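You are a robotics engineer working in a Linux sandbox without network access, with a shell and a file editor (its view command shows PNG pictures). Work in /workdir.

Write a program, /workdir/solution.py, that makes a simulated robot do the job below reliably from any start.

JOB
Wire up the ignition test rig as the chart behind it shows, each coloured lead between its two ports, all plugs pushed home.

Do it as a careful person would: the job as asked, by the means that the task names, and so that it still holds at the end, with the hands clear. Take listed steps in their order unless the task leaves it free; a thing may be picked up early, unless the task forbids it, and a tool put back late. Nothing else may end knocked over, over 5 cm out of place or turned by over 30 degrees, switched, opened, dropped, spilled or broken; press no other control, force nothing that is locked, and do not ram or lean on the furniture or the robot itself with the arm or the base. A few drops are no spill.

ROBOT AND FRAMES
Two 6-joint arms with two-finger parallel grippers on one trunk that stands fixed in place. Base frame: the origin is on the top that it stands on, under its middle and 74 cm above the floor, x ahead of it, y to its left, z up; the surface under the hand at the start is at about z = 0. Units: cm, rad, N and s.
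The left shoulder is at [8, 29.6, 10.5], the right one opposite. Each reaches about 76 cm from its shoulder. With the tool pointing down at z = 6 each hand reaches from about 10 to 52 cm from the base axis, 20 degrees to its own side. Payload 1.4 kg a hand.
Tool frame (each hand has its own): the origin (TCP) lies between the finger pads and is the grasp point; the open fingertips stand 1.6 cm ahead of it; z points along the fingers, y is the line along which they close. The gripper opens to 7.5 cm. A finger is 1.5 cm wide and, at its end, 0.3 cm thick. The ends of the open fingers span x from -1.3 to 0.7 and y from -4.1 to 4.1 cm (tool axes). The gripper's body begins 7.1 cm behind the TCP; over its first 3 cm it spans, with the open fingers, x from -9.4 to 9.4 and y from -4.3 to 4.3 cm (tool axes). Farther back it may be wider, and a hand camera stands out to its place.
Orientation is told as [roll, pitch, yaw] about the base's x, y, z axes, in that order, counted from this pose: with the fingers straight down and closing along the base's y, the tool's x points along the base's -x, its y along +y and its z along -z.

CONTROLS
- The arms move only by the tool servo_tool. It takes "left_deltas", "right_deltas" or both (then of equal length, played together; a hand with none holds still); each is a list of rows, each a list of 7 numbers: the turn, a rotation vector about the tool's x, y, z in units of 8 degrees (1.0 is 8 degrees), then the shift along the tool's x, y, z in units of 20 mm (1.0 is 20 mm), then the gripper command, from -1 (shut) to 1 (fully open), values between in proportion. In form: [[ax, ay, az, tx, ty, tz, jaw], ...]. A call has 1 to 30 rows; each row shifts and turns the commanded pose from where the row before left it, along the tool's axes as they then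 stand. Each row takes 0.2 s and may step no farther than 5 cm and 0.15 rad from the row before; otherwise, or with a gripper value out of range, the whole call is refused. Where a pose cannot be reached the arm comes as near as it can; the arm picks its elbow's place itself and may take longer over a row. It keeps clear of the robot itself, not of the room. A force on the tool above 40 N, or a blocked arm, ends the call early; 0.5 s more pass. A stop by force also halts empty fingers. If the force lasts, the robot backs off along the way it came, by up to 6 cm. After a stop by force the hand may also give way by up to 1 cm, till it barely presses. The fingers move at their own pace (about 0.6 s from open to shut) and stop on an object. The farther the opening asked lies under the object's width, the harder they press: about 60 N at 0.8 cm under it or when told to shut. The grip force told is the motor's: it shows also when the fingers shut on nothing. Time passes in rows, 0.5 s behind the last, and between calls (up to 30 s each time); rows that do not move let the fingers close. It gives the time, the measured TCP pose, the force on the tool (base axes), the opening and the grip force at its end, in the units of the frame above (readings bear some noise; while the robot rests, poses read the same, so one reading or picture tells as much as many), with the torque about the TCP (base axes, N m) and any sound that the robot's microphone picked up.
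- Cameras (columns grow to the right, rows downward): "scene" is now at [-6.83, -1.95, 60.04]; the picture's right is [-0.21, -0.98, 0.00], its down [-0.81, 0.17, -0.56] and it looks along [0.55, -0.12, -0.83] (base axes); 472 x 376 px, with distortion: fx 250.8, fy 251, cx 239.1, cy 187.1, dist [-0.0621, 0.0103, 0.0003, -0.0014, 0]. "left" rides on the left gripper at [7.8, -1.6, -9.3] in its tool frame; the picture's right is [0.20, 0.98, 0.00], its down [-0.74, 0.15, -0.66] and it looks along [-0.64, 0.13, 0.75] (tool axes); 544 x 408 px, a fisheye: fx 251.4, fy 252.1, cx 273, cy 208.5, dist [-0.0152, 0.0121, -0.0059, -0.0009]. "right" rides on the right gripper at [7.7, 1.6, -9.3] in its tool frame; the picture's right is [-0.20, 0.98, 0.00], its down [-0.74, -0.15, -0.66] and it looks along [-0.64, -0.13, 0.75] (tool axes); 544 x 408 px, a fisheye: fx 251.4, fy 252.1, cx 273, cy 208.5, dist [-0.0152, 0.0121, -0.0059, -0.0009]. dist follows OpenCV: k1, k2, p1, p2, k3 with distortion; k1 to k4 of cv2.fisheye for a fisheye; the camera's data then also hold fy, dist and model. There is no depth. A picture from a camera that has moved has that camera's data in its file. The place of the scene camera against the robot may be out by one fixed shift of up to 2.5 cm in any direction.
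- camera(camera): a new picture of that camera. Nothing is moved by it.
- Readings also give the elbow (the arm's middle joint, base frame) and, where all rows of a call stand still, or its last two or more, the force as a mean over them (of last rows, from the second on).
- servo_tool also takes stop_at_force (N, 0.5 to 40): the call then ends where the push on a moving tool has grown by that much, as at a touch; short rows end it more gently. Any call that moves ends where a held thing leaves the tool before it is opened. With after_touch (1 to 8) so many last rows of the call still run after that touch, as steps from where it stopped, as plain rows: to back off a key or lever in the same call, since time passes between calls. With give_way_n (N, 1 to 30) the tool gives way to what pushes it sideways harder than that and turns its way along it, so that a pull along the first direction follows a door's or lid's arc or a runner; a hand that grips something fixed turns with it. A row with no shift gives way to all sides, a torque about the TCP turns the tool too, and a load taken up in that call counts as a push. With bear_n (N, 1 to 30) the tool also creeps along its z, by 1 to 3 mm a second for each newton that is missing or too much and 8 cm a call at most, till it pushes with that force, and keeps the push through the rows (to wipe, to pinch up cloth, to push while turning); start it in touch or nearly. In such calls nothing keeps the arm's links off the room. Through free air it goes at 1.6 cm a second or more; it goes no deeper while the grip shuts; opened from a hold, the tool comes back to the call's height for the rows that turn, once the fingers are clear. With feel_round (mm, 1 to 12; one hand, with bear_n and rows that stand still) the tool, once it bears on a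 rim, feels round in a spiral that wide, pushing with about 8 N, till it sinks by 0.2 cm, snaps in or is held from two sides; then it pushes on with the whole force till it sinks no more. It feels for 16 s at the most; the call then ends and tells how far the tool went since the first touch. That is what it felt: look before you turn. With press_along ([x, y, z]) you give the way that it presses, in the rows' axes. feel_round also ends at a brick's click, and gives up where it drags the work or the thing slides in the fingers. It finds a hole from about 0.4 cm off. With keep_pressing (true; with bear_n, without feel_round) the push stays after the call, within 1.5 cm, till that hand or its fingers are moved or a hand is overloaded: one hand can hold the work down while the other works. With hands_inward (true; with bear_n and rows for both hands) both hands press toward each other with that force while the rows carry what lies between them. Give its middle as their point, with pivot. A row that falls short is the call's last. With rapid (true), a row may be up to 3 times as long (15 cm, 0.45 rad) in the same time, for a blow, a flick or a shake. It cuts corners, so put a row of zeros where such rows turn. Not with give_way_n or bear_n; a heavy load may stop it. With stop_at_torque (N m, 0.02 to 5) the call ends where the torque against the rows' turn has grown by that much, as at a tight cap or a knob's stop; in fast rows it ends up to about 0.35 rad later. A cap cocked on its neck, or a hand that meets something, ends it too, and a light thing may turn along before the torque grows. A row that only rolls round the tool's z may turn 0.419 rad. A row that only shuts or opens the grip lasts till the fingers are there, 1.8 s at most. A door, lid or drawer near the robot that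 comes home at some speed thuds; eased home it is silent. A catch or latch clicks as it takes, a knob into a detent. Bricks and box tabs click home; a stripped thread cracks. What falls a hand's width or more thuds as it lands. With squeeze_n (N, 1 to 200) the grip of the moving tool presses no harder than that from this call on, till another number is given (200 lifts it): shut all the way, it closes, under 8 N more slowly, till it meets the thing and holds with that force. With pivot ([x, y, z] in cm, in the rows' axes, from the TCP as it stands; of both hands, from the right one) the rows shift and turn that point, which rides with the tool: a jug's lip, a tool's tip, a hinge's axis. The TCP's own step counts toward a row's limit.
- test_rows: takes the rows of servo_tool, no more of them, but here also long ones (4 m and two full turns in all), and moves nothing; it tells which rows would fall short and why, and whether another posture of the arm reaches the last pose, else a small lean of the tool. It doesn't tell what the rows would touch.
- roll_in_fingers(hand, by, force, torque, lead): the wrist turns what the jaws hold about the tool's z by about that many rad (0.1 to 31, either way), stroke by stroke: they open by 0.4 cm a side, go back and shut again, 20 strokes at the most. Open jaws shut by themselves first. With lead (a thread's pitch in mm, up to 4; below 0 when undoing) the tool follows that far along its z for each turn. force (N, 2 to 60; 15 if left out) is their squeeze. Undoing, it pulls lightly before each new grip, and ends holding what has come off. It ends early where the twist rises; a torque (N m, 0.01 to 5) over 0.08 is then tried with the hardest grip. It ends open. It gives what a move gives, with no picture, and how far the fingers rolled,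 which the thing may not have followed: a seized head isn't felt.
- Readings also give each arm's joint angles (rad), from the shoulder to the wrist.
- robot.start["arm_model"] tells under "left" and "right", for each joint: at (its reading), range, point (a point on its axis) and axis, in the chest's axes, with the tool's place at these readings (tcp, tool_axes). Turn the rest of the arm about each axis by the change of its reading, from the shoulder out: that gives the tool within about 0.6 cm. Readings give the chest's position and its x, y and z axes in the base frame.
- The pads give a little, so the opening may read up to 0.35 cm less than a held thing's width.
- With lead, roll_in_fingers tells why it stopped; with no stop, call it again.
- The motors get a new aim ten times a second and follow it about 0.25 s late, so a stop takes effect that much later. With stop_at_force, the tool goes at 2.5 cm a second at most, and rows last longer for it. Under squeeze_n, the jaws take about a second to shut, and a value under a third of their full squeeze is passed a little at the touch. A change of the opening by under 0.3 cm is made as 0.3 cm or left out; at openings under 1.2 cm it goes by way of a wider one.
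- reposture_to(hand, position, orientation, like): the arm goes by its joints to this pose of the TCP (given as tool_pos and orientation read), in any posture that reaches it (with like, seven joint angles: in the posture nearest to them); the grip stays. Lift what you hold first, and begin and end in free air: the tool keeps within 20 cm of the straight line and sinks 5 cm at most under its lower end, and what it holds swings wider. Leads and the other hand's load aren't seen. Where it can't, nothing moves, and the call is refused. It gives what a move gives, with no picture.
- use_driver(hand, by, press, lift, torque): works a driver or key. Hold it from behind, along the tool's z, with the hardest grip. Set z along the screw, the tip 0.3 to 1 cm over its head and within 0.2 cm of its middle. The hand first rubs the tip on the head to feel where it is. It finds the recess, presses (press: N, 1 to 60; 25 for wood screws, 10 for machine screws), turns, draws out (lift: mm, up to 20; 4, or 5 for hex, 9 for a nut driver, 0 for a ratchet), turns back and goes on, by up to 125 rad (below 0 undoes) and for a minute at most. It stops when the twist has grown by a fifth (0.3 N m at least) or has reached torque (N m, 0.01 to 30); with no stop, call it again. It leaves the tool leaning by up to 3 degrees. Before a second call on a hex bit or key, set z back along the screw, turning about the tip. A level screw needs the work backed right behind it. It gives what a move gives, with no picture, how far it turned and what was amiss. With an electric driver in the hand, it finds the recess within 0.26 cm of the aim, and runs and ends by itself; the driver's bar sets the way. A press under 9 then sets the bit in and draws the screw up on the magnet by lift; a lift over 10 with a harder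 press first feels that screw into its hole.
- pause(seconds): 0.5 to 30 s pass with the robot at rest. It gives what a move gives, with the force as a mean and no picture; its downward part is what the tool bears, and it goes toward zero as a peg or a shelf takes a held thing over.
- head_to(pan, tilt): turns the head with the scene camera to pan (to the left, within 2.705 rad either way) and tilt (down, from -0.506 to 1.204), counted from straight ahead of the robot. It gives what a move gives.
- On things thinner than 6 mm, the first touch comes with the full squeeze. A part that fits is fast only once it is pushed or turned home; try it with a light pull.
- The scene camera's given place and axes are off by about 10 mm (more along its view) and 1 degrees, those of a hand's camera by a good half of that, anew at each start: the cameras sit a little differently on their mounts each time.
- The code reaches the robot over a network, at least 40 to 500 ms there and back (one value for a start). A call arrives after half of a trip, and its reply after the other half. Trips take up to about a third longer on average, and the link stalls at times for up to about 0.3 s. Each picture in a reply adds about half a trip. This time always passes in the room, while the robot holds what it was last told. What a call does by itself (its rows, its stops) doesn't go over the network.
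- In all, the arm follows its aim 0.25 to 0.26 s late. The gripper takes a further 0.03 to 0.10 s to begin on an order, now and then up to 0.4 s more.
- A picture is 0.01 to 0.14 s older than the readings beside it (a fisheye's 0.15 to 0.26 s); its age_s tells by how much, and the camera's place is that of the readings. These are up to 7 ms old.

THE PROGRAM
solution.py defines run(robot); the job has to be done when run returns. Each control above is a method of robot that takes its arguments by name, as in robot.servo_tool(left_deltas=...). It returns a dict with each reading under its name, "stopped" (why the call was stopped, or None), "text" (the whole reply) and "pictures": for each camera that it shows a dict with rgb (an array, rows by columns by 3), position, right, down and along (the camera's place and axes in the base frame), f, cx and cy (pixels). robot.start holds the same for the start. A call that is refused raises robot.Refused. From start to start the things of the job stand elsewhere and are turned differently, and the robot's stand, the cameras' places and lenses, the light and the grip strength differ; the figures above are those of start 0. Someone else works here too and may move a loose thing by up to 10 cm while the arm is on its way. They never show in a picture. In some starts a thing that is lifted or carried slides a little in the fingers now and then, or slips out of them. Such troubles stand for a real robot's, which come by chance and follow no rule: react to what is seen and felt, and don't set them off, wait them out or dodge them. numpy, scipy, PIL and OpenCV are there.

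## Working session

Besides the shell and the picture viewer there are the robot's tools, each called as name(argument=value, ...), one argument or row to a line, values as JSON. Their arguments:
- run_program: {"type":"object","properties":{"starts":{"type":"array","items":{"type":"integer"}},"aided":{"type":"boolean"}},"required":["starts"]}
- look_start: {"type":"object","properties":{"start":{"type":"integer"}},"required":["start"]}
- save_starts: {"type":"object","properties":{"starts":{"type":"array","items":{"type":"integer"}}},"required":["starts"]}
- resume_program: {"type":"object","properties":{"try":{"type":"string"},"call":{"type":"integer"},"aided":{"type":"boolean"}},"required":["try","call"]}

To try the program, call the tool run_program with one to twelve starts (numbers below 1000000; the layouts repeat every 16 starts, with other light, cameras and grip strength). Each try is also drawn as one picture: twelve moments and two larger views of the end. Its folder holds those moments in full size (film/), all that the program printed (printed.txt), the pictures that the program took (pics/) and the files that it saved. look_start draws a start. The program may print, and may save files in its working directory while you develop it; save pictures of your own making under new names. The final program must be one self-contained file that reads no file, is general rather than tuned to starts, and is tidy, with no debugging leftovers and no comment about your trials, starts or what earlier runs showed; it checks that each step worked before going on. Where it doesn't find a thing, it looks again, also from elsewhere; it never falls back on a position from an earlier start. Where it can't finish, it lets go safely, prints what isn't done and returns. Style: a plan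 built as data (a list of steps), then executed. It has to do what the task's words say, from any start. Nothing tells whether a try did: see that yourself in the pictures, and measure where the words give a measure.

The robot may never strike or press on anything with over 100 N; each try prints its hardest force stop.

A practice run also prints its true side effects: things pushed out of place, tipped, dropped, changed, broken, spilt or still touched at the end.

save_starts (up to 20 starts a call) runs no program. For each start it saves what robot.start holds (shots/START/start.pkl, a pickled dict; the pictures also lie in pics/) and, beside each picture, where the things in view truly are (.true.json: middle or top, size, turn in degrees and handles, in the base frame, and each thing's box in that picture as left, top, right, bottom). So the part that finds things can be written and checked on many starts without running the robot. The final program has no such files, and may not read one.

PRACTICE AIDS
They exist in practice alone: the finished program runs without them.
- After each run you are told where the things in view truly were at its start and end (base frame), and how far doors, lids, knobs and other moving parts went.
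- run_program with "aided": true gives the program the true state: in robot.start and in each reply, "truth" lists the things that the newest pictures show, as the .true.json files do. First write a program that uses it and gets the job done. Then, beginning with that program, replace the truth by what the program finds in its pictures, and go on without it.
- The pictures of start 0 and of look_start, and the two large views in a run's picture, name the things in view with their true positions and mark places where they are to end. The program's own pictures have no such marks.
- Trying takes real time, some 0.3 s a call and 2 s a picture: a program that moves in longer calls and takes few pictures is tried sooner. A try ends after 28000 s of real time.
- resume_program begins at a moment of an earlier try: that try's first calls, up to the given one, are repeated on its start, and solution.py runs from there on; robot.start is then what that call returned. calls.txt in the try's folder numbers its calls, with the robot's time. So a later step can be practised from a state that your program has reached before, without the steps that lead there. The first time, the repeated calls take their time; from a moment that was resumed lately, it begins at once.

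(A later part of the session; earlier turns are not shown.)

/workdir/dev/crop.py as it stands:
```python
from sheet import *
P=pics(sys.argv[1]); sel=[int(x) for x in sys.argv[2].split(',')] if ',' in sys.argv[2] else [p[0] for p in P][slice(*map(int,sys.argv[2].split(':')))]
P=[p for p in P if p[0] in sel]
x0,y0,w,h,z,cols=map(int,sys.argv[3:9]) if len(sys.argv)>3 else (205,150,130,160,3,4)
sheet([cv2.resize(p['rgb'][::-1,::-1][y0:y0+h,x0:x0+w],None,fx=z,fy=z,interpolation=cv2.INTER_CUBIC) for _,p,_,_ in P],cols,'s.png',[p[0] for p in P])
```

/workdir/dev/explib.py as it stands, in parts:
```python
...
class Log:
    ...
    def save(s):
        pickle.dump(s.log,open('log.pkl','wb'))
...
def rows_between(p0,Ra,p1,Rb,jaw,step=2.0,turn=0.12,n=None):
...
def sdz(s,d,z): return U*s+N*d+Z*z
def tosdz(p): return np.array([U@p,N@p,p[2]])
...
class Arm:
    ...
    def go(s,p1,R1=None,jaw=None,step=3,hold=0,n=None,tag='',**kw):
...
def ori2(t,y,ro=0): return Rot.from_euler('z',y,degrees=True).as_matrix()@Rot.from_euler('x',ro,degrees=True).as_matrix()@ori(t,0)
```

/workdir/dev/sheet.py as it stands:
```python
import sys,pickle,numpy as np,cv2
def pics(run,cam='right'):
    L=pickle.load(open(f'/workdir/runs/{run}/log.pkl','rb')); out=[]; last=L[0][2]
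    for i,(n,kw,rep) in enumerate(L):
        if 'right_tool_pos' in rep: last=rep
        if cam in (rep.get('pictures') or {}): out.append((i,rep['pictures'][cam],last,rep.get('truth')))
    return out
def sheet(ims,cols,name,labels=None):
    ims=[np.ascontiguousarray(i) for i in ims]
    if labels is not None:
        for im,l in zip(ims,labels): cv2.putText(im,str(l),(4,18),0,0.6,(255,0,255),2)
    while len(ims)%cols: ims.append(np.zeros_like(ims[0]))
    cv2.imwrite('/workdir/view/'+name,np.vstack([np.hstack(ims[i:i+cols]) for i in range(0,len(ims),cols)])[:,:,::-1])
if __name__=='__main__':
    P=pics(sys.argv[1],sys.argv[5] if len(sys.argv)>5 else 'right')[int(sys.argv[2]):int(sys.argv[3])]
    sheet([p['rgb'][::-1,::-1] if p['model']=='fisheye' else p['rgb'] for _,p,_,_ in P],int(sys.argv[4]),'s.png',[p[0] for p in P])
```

View /workdir/view/s1.png

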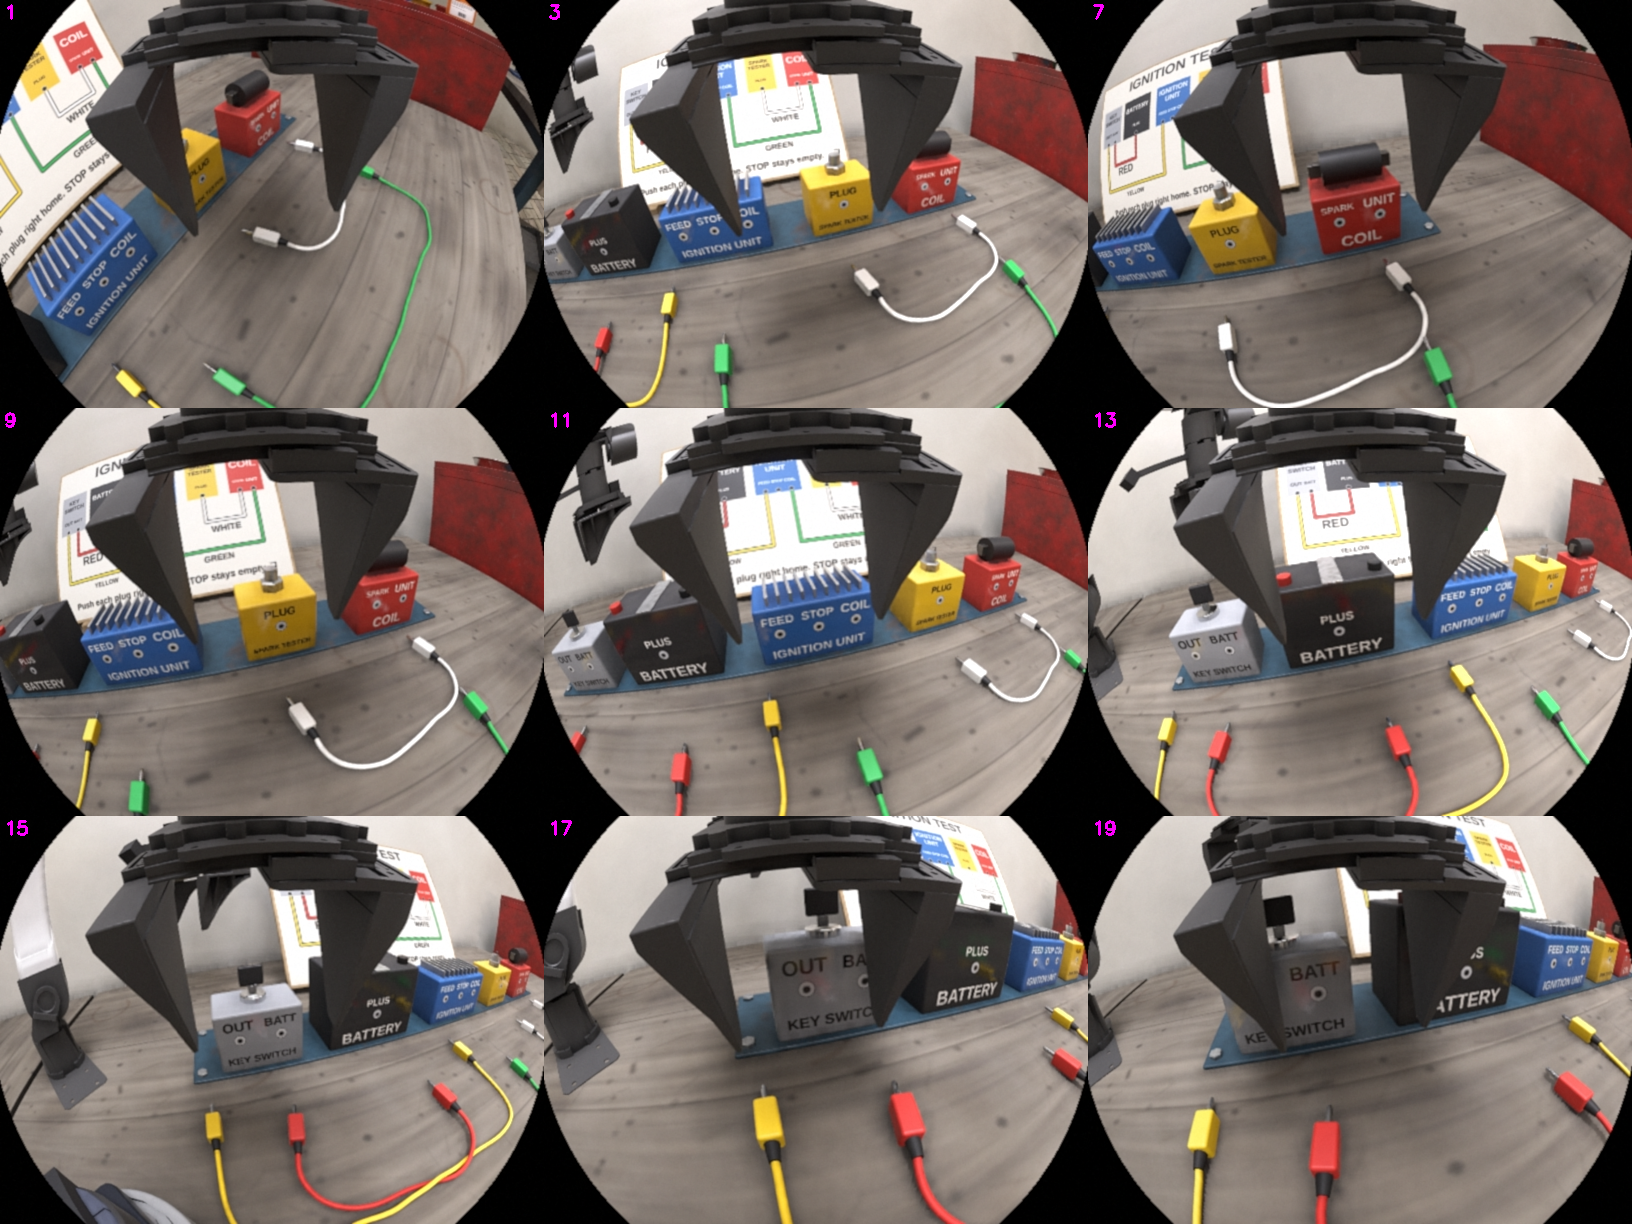

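```bash
cd /workdir/dev; python3 -c "
from sheet import *
import numpy as np
from explib import *
for r in ['005_start0']:
  P=pics(r)
  for i,p in enumerate(P): print(r,i,p[0],tosdz(np.array(p[2]['right_tool_pos'])).round(1),np.degrees(p[2]['right_orientation']).round(0),p[2]['right_opening'])
"; cat e4.py; cat ../runs/005_start0/printed.txt | cut -c1-220 | head -70
```

```text
005_start0 0 0 [49.2  7.1 13.1] [ 0. -0.  0.] 7.49
005_start0 1 3 [33.8 11.2  8.8] [  0. -40.  46.] 3.0
005_start0 2 5 [33.8 11.2  5.5] [  0. -40.  46.] 3.0
005_start0 3 7 [33.9 11.2  2.9] [  0. -40.  46.] 3.0
005_start0 4 9 [33.9 11.3  1.9] [  0. -40.  46.] 3.0
005_start0 5 11 [33.9 11.3  1.9] [  0. -40.  46.] 3.0
005_start0 6 13 [33.9 11.3  2. ] [  0. -40.  46.] 1.1
005_start0 7 15 [33.9 11.3  5.4] [  0. -40.  47.] 1.1
005_start0 8 17 [36.3 14.2  5.7] [  0. -40.  47.] 1.1
005_start0 9 19 [36.2 14.2  5.7] [  0. -40.  47.] 1.1
005_start0 10 21 [36.2 14.4  5.7] [  0. -40.  47.] 1.1
005_start0 11 23 [36.1 14.7  5.6] [  0. -40.  47.] 1.1
005_start0 12 25 [36.1 14.9  5.6] [  0. -40.  47.] 1.1
005_start0 13 27 [36.1 15.2  5.6] [  0. -40.  47.] 1.1
005_start0 14 29 [36.1 15.4  5.6] [  0. -39.  47.] 1.1
005_start0 15 31 [36.1 15.5  5.5] [  1. -39.  47.] 1.1
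005_start0 16 33 [36.1 15.5  5.6] [ -0. -40.  47.] 1.1
005_start0 17 35 [36.1 15.7  5.6] [ -0. -40.  47.] 1.1
005_start0 18 37 [36.2 15.9  5.7] [  0. -40.  47.] 1.1
005_start0 19 39 [36.1 16.1  5.8] [ -0. -40.  47.] 1.1
005_start0 20 41 [36.1 16.2  5.8] [  0. -40.  47.] 1.1
005_start0 21 43 [36.1 16.2  5.8] [ -0. -39.  47.] 1.1
005_start0 22 45 [36.2 16.4  5.9] [ -0. -39.  47.] 1.1
005_start0 23 47 [36.2 16.5  5.9] [ -1. -39.  47.] 1.1
005_start0 24 49 [36.1 16.6  6. ] [ -0. -39.  47.] 1.1
005_start0 25 51 [36.2 16.7  6.1] [ -1. -39.  48.] 1.1
005_start0 26 53 [36.1 16.3  5.8] [ -1. -37.  47.] 1.1
005_start0 27 55 [36.1 16.6  5.9] [ -1. -40.  48.] 1.1
005_start0 28 57 [36.1 16.3  5.6] [ -0. -40.  47.] 1.1
005_start0 29 59 [36.2 16.8  6. ] [ -1. -41.  48.] 2.32
005_start0 30 61 [36.2 15.  10. ] [ -0. -41.  48.] 2.32
005_start0 31 63 [40.2 13.1  9.9] [ -1. -41.  47.] 7.49
def run(robot):
    r=Log(robot); a=Arm(r)
    try:
        err=sdz(0.1,-0.2,-0.2)
        a.go(sdz(49,7,13),ori(40))
        R=ori(40,44+2.2)
        c=np.array([32.7,-15.4,0.6]); dirn=N
        g=c-0.5*dirn+[0,0,-0.5]-R@[0.5,0,1.6]-err
        a.go(g+[0,0,7],R,jaw=-0.2,hold=2); look(r,a,'yellow')
        a.go(g+[0,0,3.5],R,jaw=-0.2,hold=2); look(r,a,'yellow')
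        a.go(g+[0,0,1],R,hold=2); look(r,a,'yellow')
        a.go(g+[0,0,-1.5],R,step=0.2,stop_at_force=4,tag='touch'); look(r,a,'yellow')
        a.go(a.p+[0,0,.15],R,hold=2); look(r,a,'yellow')
        rep=a.go(a.p,R,jaw=-1,hold=3,tag='close'); look(r,a,'yellow')
        a.go(a.p+[0,0,3.4],ori(40,47.2),hold=2,tag='lift'); t=look(r,a,'yellow')
        for k in range(2):
            a.go(a.p+sdz(36.17,18.48-2.5-0.8,4.3)-t['centre'],hold=2); t=look(r,a,'yellow')
        for k in range(6):
            rep=a.go(a.p+0.25*N,hold=3,tag='in'); look(r,a,'yellow')
        p0,R=a.p.copy(),a.R.copy()
        for F in (2,4,6,8,10,12,14,17,20,23,26,13,0):
            pm,Rm=pose(r.last)
            pt=p0+N*((pm-p0)@N)
            a.go(*loaded(a.K,pt+(0.1*N if F else 0),R,F*N,q6(r.last)),hold=3,tag=f'F{F}',step=1); t=look(r,a,'yellow')
            pm,Rm=pose(r.last); print('       at',tosdz(pm-p0).round(2),np.degrees(tosdz(Rot.from_matrix(Rm@R.T).as_rotvec())).round(1))
        a.go(a.p,jaw=-0.4,hold=3,tag='open'); look(r,a,'yellow')
        a.go(a.p+sdz(0,-2,4),hold=3,tag='up'); look(r,a,'yellow')
        a.go(a.p+sdz(4,-2,0),jaw=1,hold=3,tag='up'); look(r,a,'yellow')
    finally:
        r.save()
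 t=2.5 cmd [49.  7. 13.] err [ 0.02 -0.1  -0.03] [-0.5  0.1 -0.2] F [2.8 1.7 1.9] op 7.49 0.1 {}
 t=4.9 cmd [33.93 11.29  8.85] err [-0.08 -0.07 -0.1 ] [-0.2  0.2 -0.1] F [1.1 1.6 0.4] op 3.0 0.0 {}
    plug 3 [34.01 12.23  0.6 ] 44.0 90 [0.0, 1.2]
 t=6.8 cmd [33.93 11.29  5.35] err [-0.08 -0.04  0.16] [-0.1  0.2 -0. ] F [ 0.3 -0.1  1.7] op 3.0 0.1 {}
    plug 5 [34.01 12.23  0.6 ] 44.0 90 [0.0, 1.2]
 t=8.7 cmd [33.93 11.29  2.85] err [ 0.01 -0.12  0.01] [-0.2  0.2 -0.3] F [-0.1  0.4  2.1] op 3.0 0.1 {}
    plug 7 [34.01 12.23  0.6 ] 44.0 90 [0.0, 1.2]
touch t=11.3 cmd [33.93 11.29  0.35] err [-0.04  0.03  1.51] [-0.1  0.2 -0.2] F [0.1 0.4 1. ] op 3.0 0.1 {'stopped': "stopped in row 7 (right hand): the force on the tool changed by as much as was asked; the commanded po
    plug 9 [34.01 12.23  0.6 ] 44.0 90 [0.0, 1.2]
 t=13.0 cmd [33.93 11.29  2.01] err [-0.04  0.01 -0.07] [-0.1  0.2 -0.1] F [ 0.4  0.4 -1.6] op 3.0 0.0 {}
    plug 11 [34.01 12.23  0.6 ] 44.0 90 [0.0, 1.2]
close t=15.1 cmd [33.93 11.29  2.01] err [-0.02  0.   -0.02] [-0.1  0.2 -0.1] F [ 0.2 -0.2  0.2] op 1.1 59.8 {}
    plug 13 [34.01 12.23  0.6 ] 44.0 90 [0.0, 1.2]
lift t=17.2 cmd [33.93 11.29  5.41] err [ 0.01 -0.04 -0.05] [-0.2  0.2 -0.2] F [-1.2 -0.5 -1.6] op 1.1 60.0 {}
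    plug 15 [33.87 12.23  4.  ] 45.0 90 [3.3, 4.6]
 t=19.2 cmd [36.22 14.23  5.71] err [ 0.07 -0.04 -0.05] [-0.2  0.3 -0.1] F [-0.9 -1.8 -0.6] op 1.1 59.7 {}
    plug 17 [36.2  15.13  4.3 ] 45.0 90 [3.7, 4.9]
 t=21.0 cmd [36.19 14.28  5.71] err [ 0.03 -0.08 -0.03] [-0.2  0.3  0.1] F [ 0.7 -1.4 -0.3] op 1.1 60.2 {}
    plug 19 [36.2  15.13  4.3 ] 45.0 90 [3.7, 4.9]
in t=23.1 cmd [36.19 14.53  5.71] err [-0.02 -0.09 -0.02] [-0.2  0.3  0.2] F [-0.2 -1.9  0. ] op 1.1 60.4 {}
    plug 21 [36.27 15.34  4.3 ] 45.0 90 [3.7, 4.9]
in t=25.1 cmd [36.19 14.78  5.71] err [-0.07 -0.07 -0.13] [-0.3  0.3  0.2] F [-0.4 -1.4 -0.7] op 1.1 59.8 {}
    plug 23 [36.2  15.56  4.2 ] 45.0 90 [3.6, 4.8]
in t=27.0 cmd [36.19 15.03  5.71] err [-0.06 -0.13 -0.16] [-0.3  0.3  0.2] F [-1.  -3.   0.3] op 1.1 59.9 {}
    plug 25 [36.2  15.84  4.2 ] 45.0 90 [3.6, 4.8]
in t=29.0 cmd [36.19 15.28  5.71] err [-0.12 -0.1  -0.12] [-0.3  0.3  0.3] F [-1.1 -1.8  0. ] op 1.1 60.8 {}
    plug 27 [36.13 16.05  4.2 ] 45.0 90 [3.6, 4.9]
in t=31.0 cmd [36.19 15.53  5.71] err [-0.09 -0.15 -0.14] [-0.6  0.3  0. ] F [-0.8 -4.3  0.8] op 1.1 59.8 {}
    plug 29 [36.2  16.26  4.2 ] 45.0 89 [3.6, 4.8]
in t=32.9 cmd [36.19 15.78  5.71] err [-0.08 -0.33 -0.18] [-0.7  0.4  0.1] F [-0.6 -5.4  4.2] op 1.1 59.3 {}
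    plug 31 [36.2  16.26  4.2 ] 45.0 89 [3.6, 4.9]
F2 t=34.9 cmd [36.34 16.25  6.2 ] err [-0.23 -0.75 -0.56] [-2.2  0.4 -0.3] F [2.1 0.8 0.1] op 1.1 60.2 {}
    plug 33 [36.2 16.4  4.2] 45.0 89 [3.6, 4.8]
       at [-0.08 -0.28 -0.07] [-0.4 -0.1  0. ]
F4 t=36.8 cmd [36.47 17.    6.71] err [-0.33 -1.34 -1.06] [-3.9  0.9 -0.6] F [-1.1 -5.9 -0.5] op 1.1 60.3 {}
    plug 35 [36.27 16.48  4.2 ] 45.0 89 [3.6, 4.8]
       at [-0.04 -0.13 -0.06] [-0.3 -0.1 -0. ]
F6 t=38.7 cmd [36.6  17.83  7.24] err [-0.42 -1.95 -1.53] [-5.8  1.7 -0.6] F [-1.6 -6.4 -4.4] op 1.1 60.3 {}
    plug 37 [36.2  16.69  4.2 ] 45.0 89 [3.6, 4.9]
       at [-0.01  0.09 -0.  ] [-0.3  0.2  0.3]
F8 t=40.8 cmd [36.72 18.71  7.8 ] err [-0.58 -2.66 -2.04] [-7.7  1.9 -1.2] F [ 0.9 -5.  -2.1] op 1.1 60.0 {}
    plug 39 [36.2  16.83  4.2 ] 45.0 89 [3.6, 4.9]
       at [-0.05  0.28  0.05] [-0.4 -0.1  0.1]
F10 t=43.2 cmd [36.83 19.55  8.37] err [-0.69 -3.38 -2.58] [-9.6  2.6 -1.4] F [ -2. -11.  -5.] op 1.1 59.6 {}
    plug 41 [36.2  16.83  4.3 ] 45.0 89 [3.6, 4.9]
       at [-0.05  0.39  0.08] [-0.5  0.1  0.2]
F12 t=45.1 cmd [36.92 20.3   8.97] err [-0.78 -4.06 -3.14] [-11.4   2.8  -1.9] F [ -1.6 -12.3  -4.7] op 1.1 59.7 {}
    plug 43 [36.2  16.83  4.3 ] 45.0 89 [3.6, 4.9]
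       at [-0.05  0.46  0.12] [-0.5 -0.2  0. ]
F14 t=47.0 cmd [37.02 21.    9.59] err [-0.86 -4.63 -3.71] [-13.2   3.2  -2.3] F [ -1.7 -15.3  -4.8] op 1.1 60.0 {}
    plug 45 [36.2  16.97  4.3 ] 45.0 89 [3.6, 4.9]
       at [-0.04  0.59  0.17] [-0.5 -0.3  0. ]
F17 t=49.1 cmd [37.13 22.03 10.56] err [-0.97 -5.5  -4.62] [-16.1   3.9  -2.9] F [ -1.1 -17.6  -6.7] op 1.1 59.6 {}
    plug 47 [36.2  16.97  4.3 ] 45.0 88 [3.6, 5.0]
       at [-0.03  0.75  0.23] [-0.7 -0.4 -0. ]
F20 t=51.3 cmd [37.23 23.06 11.57] err [-1.1  -6.43 -5.58] [-19.2   4.7  -3.4] F [ -1.3 -21.5  -6.5] op 1.1 60.1 {}
    plug 49 [36.13 17.04  4.3 ] 45.0 88 [3.6, 5.0]
       at [-0.06  0.84  0.28] [-1.  -0.3  0. ]
F23 t=53.4 cmd [37.3  23.97 12.61] err [-1.13 -7.26 -6.55] [-21.8   5.4  -3.8] F [ -0.6 -22.8  -5.6] op 1.1 59.6 {}
    plug 51 [36.2  17.11  4.3 ] 45.0 88 [3.6, 5.0]
       at [-0.02  0.93  0.35] [-0.9 -0.5  0.2]
F26 t=55.3 cmd [37.36 24.83 13.7 ] err [-1.26 -8.55 -7.95] [-26.3   6.   -4.8] F [ 1.5  1.8 -5.5] op 1.1 59.9 {'stopped': 'stopped in row 4 (right hand): the arm was blocked; the commanded pose is now the measured one', 
    plug 53 [36.2  17.11  4.3 ] 45.0 87 [3.6, 5.0]
       at [-0.09  0.5   0.04] [-2.7 -0.6 -0.1]
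F13 t=58.3 cmd [36.97 20.73  9.28] err [-0.82 -4.17 -3.38] [-11.9   2.8  -2.1] F [ -1.8 -12.7  -7.3] op 1.1 60.1 {'stops so far': 1}
    plug 55 [36.2  17.11  4.2 ] 45.0 89 [3.6, 4.9]
       at [-0.04  0.78  0.19] [-0.  -0.4  0. ]
F0 t=61.2 cmd [36.19 16.56  5.71] err [-0.1  -0.27 -0.08] [-0.4 -0.2 -0.2] F [ 0.6 -1.8  1.9] op 1.1 59.8 {'stops so far': 1}
    plug 57 [36.2  17.11  4.2 ] 45.0 89 [3.6, 4.9]
       at [-0.1   0.51 -0.08] [-0.4 -0.2 -0.2]
```

```bash
cd /workdir/dev; python3 crop.py 005_start0 3,7,13,15,17,63 0 0 544 408 1 3; cp ../view/s.png ../view/s1.png;  python3 crop.py 005_start0 5,7,11,13,15,17,31,57 190 130 150 170 3 4; cp ../view/s.png ../view/s2.png
```

```text
(no output)
```

View /workdir/view/s1.png

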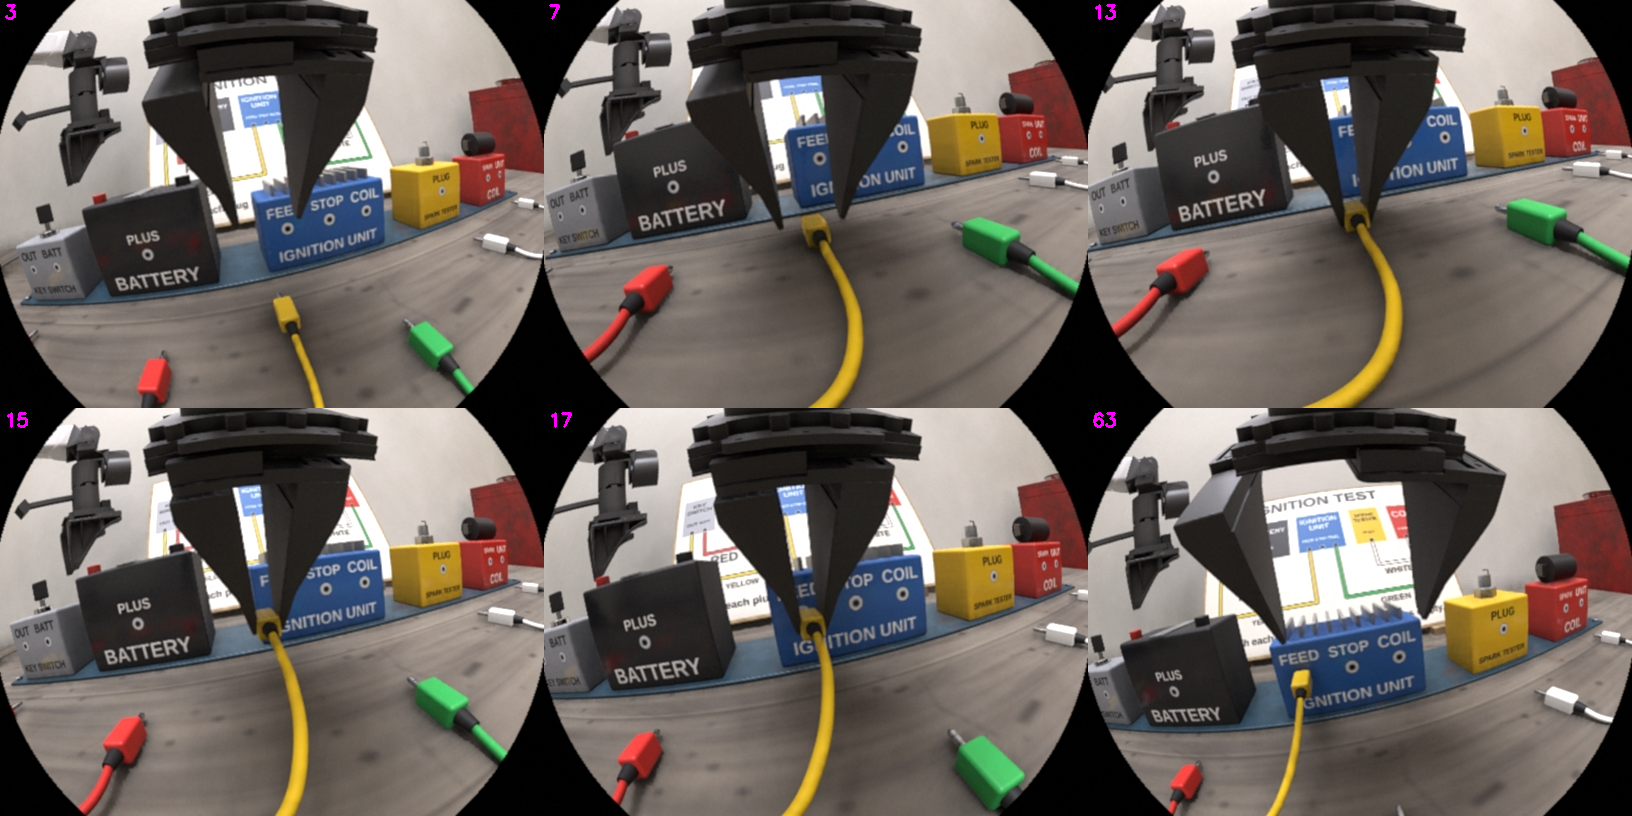

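View /workdir/view/s2.png

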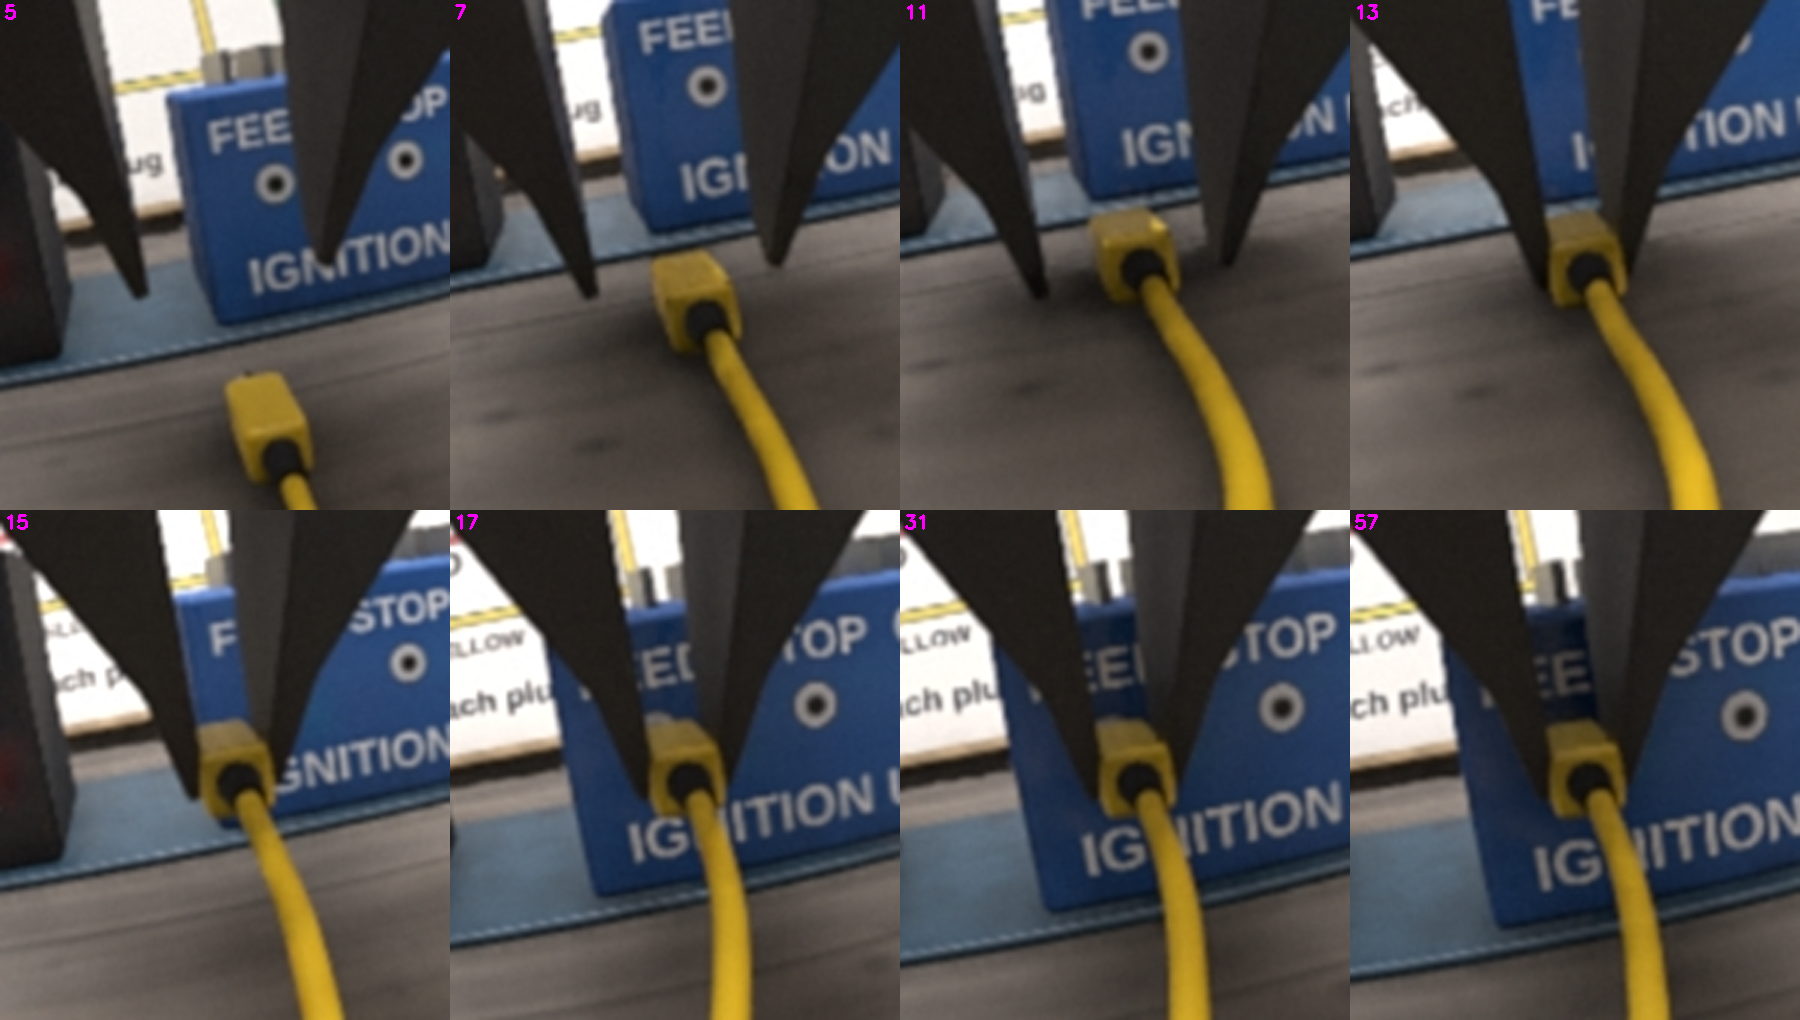

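```bash
cd /workdir/dev; python3 -c "
from sheet import *
S=[pickle.load(open(f'../shots/{i}/start.pkl','rb')) for i in range(16)]
sheet([s['pictures']['scene']['rgb'] for s in S],4,'s1.png',range(16))
sheet([cv2.resize(s['pictures']['right']['rgb'][::-1,::-1],(472,354),interpolation=cv2.INTER_AREA) for s in S],4,'s2.png',range(16))
for s in S: print(s['right_tool_pos'],s['right_orientation'],s['left_tool_pos'],s['chest position'],s['head pan, tilt'],s['pictures']['scene']['position'],s['pictures']['right']['f'],s['pictures']['right']['cx'],s['pictures']['right']['cy'])
"
```

```text
[39.84, -29.78, 13.08] [0.004, -0.002, 0.0] [29.94, 24.27, 13.8] [-0.0, -0.01, 10.5] [-0.209, 0.974] [-6.83 -1.95 60.04] 251.4 273.0 208.5
[39.79, -29.78, 13.06] [0.004, 0.0, -0.002] [29.9, 24.28, 13.1] [0.01, 0.0, 10.48] [-0.232, 1.054] [-7.63 -1.98 59.33] 251.4 273.0 208.5
[39.97, -29.77, 13.04] [0.003, -0.007, -0.002] [30.01, 24.16, 13.07] [-0.01, -0.0, 10.51] [-0.182, 1.077] [-7.76 -1.51 59.13] 251.4 273.0 208.5
[39.81, -29.81, 13.11] [0.003, -0.002, -0.003] [30.07, 24.19, 13.14] [0.0, -0.01, 10.51] [-0.623, 1.047] [-8.96 -5.05 59.39] 251.4 273.0 208.5
[39.77, -29.82, 13.08] [0.002, 0.002, -0.003] [29.96, 24.24, 13.19] [0.01, -0.01, 10.51] [-0.742, 0.974] [-9.08 -6.33 60.04] 251.4 273.0 208.5
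[39.75, -29.77, 13.11] [0.003, 0.002, -0.002] [30.05, 24.24, 13.11] [0.01, -0.0, 10.49] [-0.333, 0.984] [-7.24 -3.04 59.94] 251.4 273.0 208.5
[39.85, -29.78, 13.07] [0.003, -0.002, -0.002] [29.96, 24.23, 13.29] [0.0, -0.0, 10.49] [-0.585, 0.99] [-8.31 -5.09 59.89] 251.4 273.0 208.5
[39.7, -29.79, 13.13] [0.003, 0.003, -0.002] [29.97, 24.26, 13.22] [-0.01, 0.01, 10.51] [-0.48, 1.023] [-8.1  -4.12 59.6 ] 251.4 273.0 208.5
[40.0, -29.8, 13.05] [0.003, -0.007, -0.002] [29.97, 24.22, 13.24] [0.0, 0.03, 10.49] [-0.473, 0.951] [-7.46 -4.36 60.26] 251.4 273.0 208.5
[39.86, -29.78, 13.1] [0.003, -0.003, -0.001] [29.84, 24.25, 14.27] [-0.0, 0.02, 10.5] [-0.442, 0.969] [-7.47 -4.02 60.1 ] 251.4 273.0 208.5
[39.83, -29.79, 13.07] [0.002, -0.001, -0.002] [30.1, 24.15, 13.09] [0.0, -0.02, 10.49] [-0.178, 1.026] [-7.26 -1.58 59.58] 251.4 273.0 208.5
[39.86, -29.8, 13.09] [0.004, -0.002, -0.002] [30.15, 24.18, 13.1] [-0.0, -0.01, 10.52] [-0.178, 1.044] [-7.42 -1.55 59.42] 251.4 273.0 208.5
[39.74, -29.76, 13.08] [0.003, 0.003, -0.002] [30.12, 24.17, 13.11] [0.0, 0.0, 10.49] [-0.517, 0.904] [-7.3  -4.95 60.71] 251.4 273.0 208.5
[39.8, -29.78, 13.07] [0.003, 0.0, -0.002] [30.0, 24.2, 13.1] [-0.01, -0.0, 10.49] [-0.164, 1.042] [-7.4  -1.42 59.43] 251.4 273.0 208.5
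[39.8, -29.8, 13.07] [0.002, 0.002, -0.004] [29.98, 24.23, 13.12] [0.0, -0.0, 10.51] [-0.209, 0.965] [-6.74 -1.97 60.13] 251.4 273.0 208.5
[39.91, -29.75, 13.08] [0.004, -0.003, -0.002] [29.97, 24.16, 13.14] [0.0, -0.02, 10.5] [-0.656, 1.121] [-9.72 -4.83 58.78] 251.4 273.0 208.5
```

View /workdir/view/s1.png

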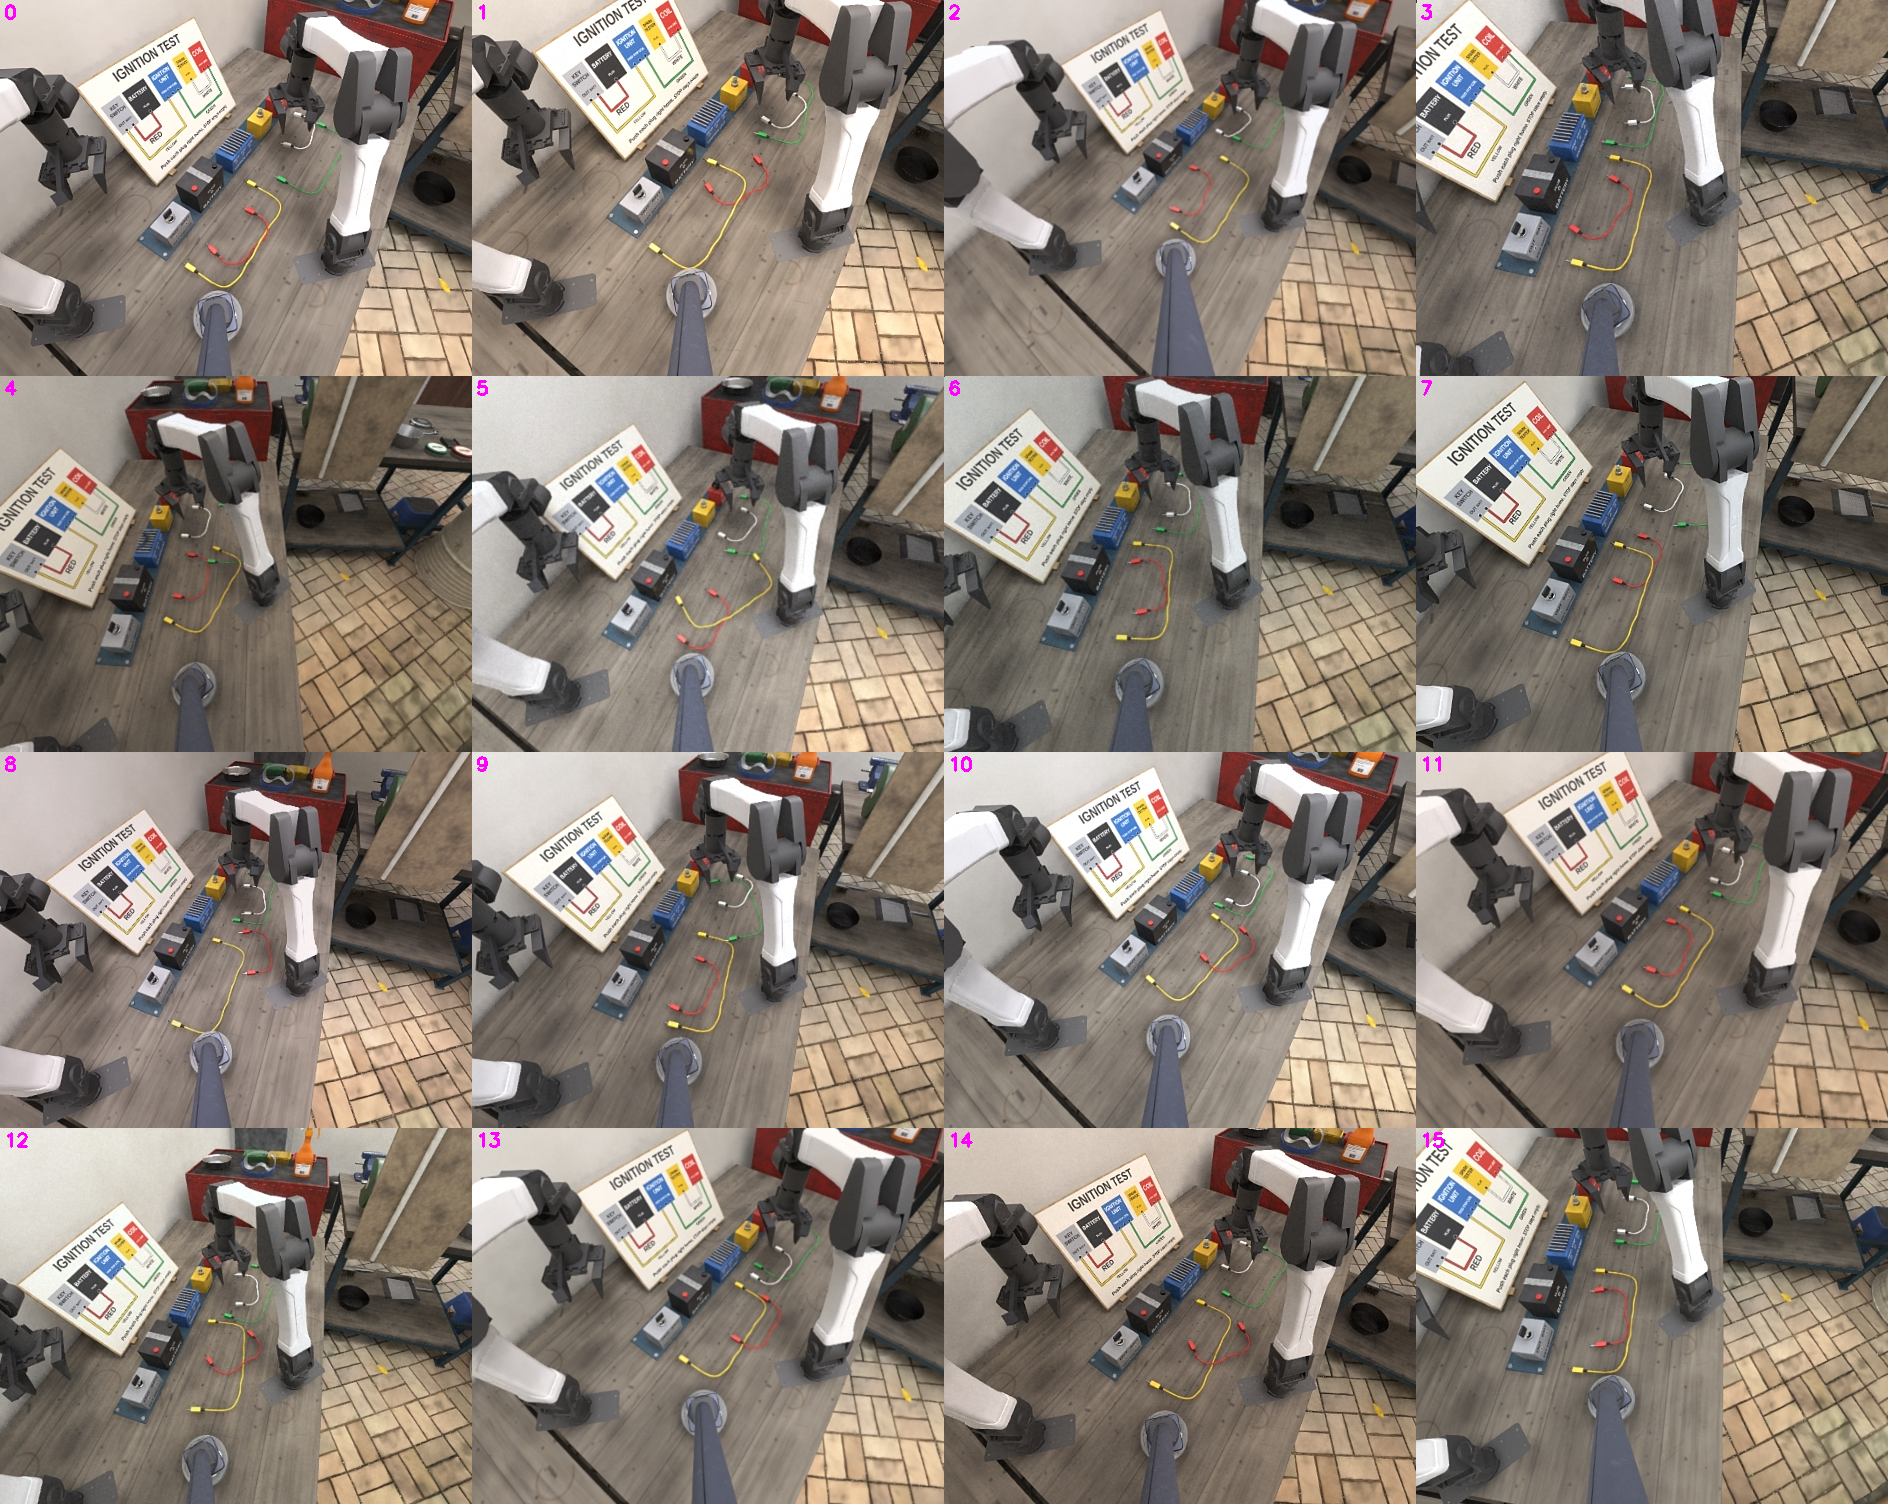

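View /workdir/view/s2.png

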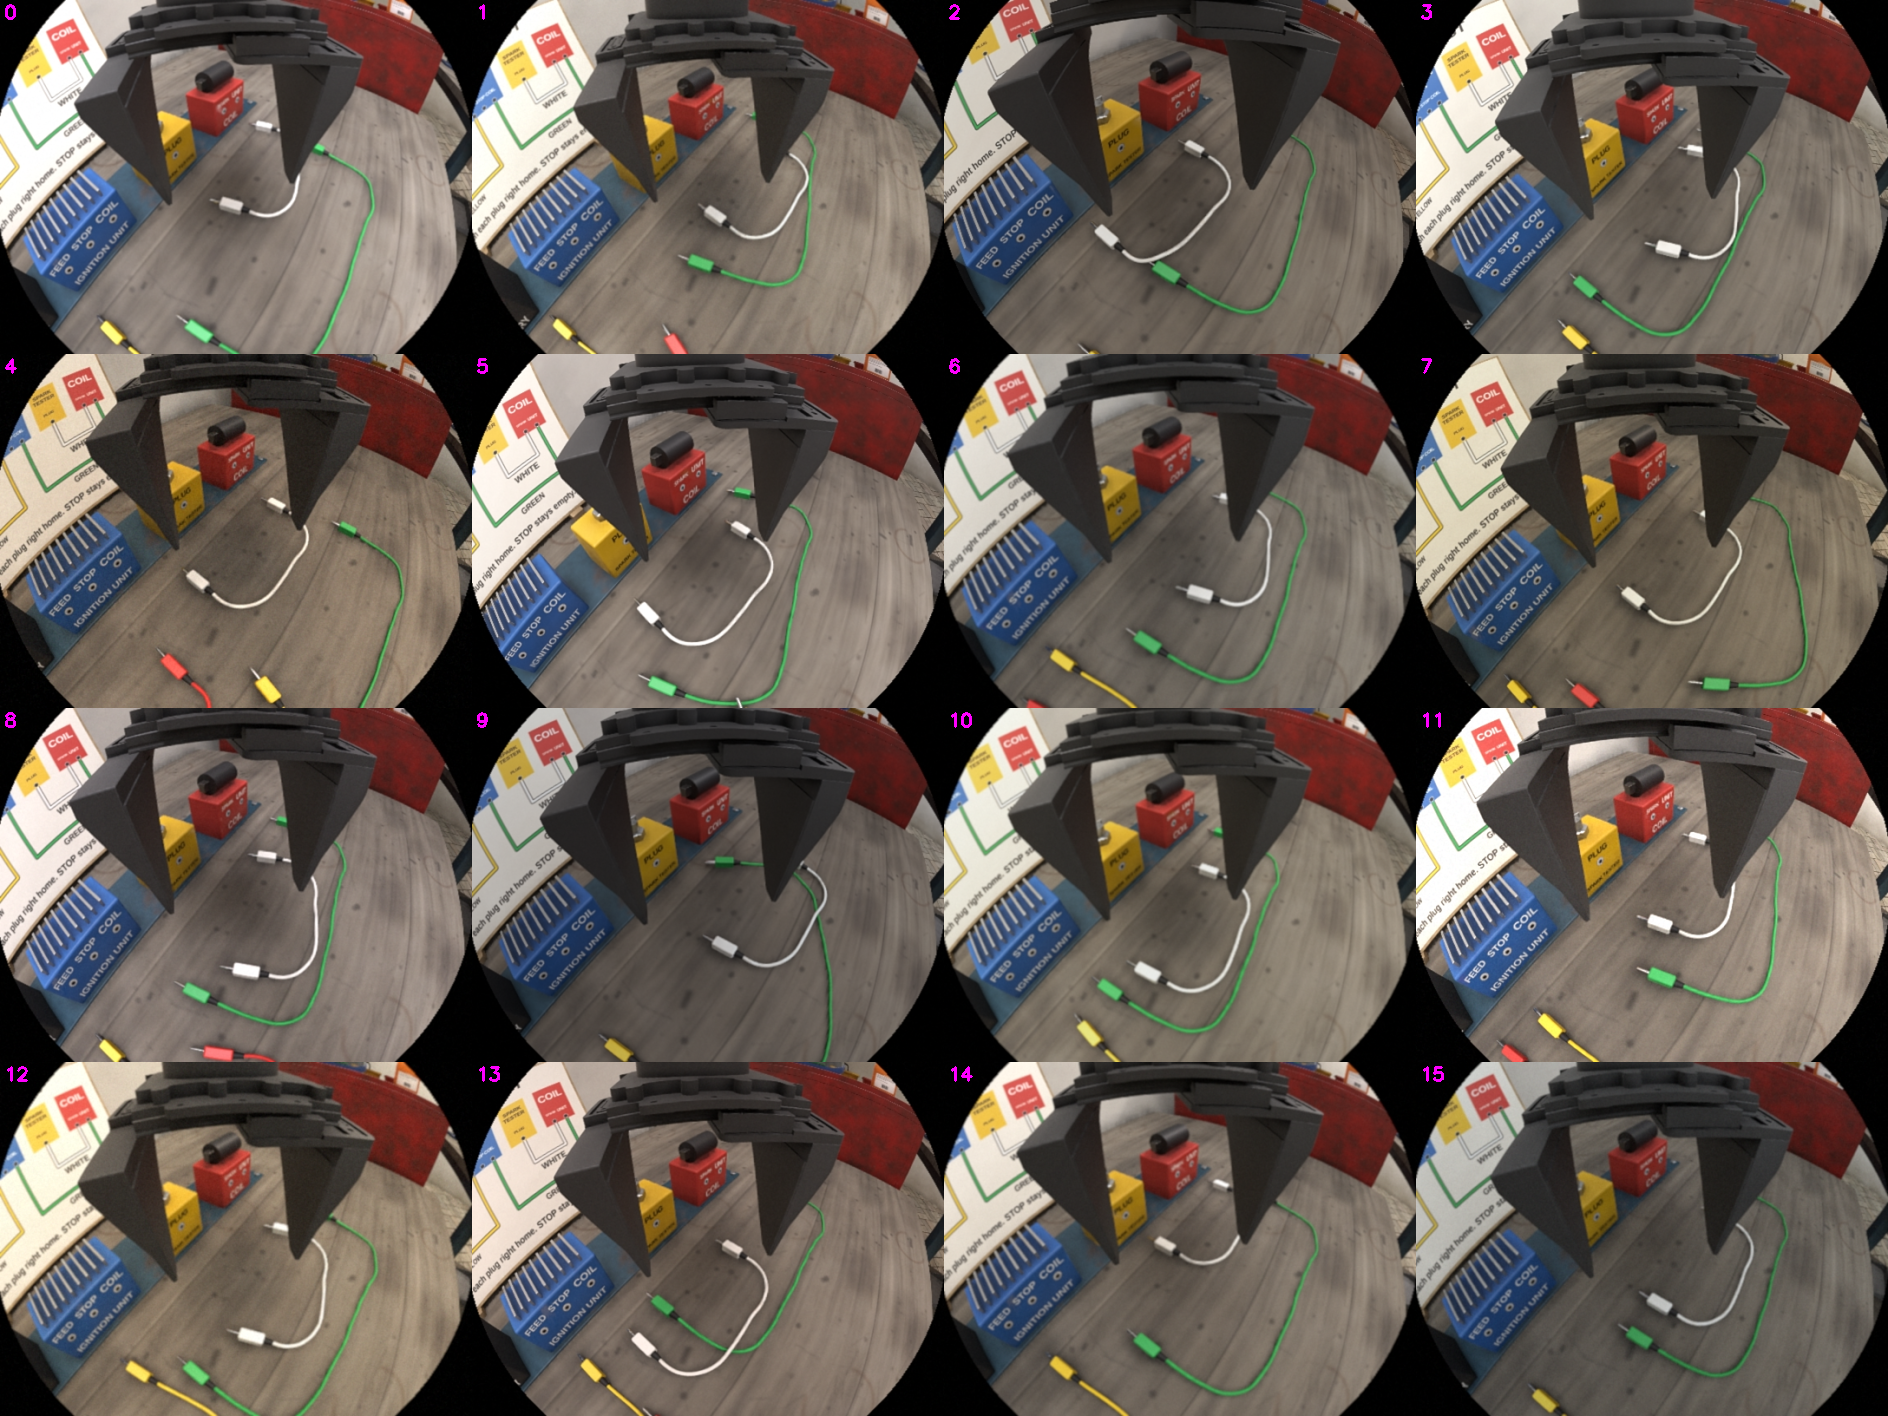

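```bash
cd /workdir/dev; cat > e9.py <<'EOF'
def run(robot):
    r=Log(robot); a=Arm(r)
    try:
        def shot(s,d,z,t,y,ro=0,jaw=None):
            a.go(sdz(s,d,z),ori2(t,y,ro),jaw=jaw,step=4,hold=2,tag='shot'); r.camera(camera='right')
        shot(49,6,13.5,15,45)
        r.head_to(pan=-0.45,tilt=1.05)
        shot(62,8,13,20,25,jaw=-1)
        shot(60,11,7,40,45,jaw=-0.4)
        shot(38,11,7,40,45,jaw=-1)
        shot(36,6,14,10,45)
        shot(20,8,14,10,65)
        r.camera(camera='scene')
        shot(20,12,7,40,65)
        shot(13,14,8,30,45,jaw=1)
        if abs(robot.start['head pan, tilt'][0]+0.209)<0.002 and abs(robot.start['head pan, tilt'][1]-0.974)<0.002:
          for s in (9,13,24):
            for t in (30,40,55):
              for d in (11,15.5):
                out=[]
                for ro in (-20,-10,0,10,20,30):
                    p=sdz(s,d,5.7 if d>12 else 1.8); R=ori2(t,45,ro)
                    rep=robot.test_rows(right_deltas=rows_between(a.p,a.R,p,R,1,n=1))
                    out.append('ok' if 'every row is in reach' in rep['text'] else 'body' if 'body' in rep['text'] else 'far')
                print(s,t,d,out)
          print(rep['text'])
    finally:
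        r.save()
EOF
cat explib.py e9.py > ../solution.py
```

```text
(no output)
```

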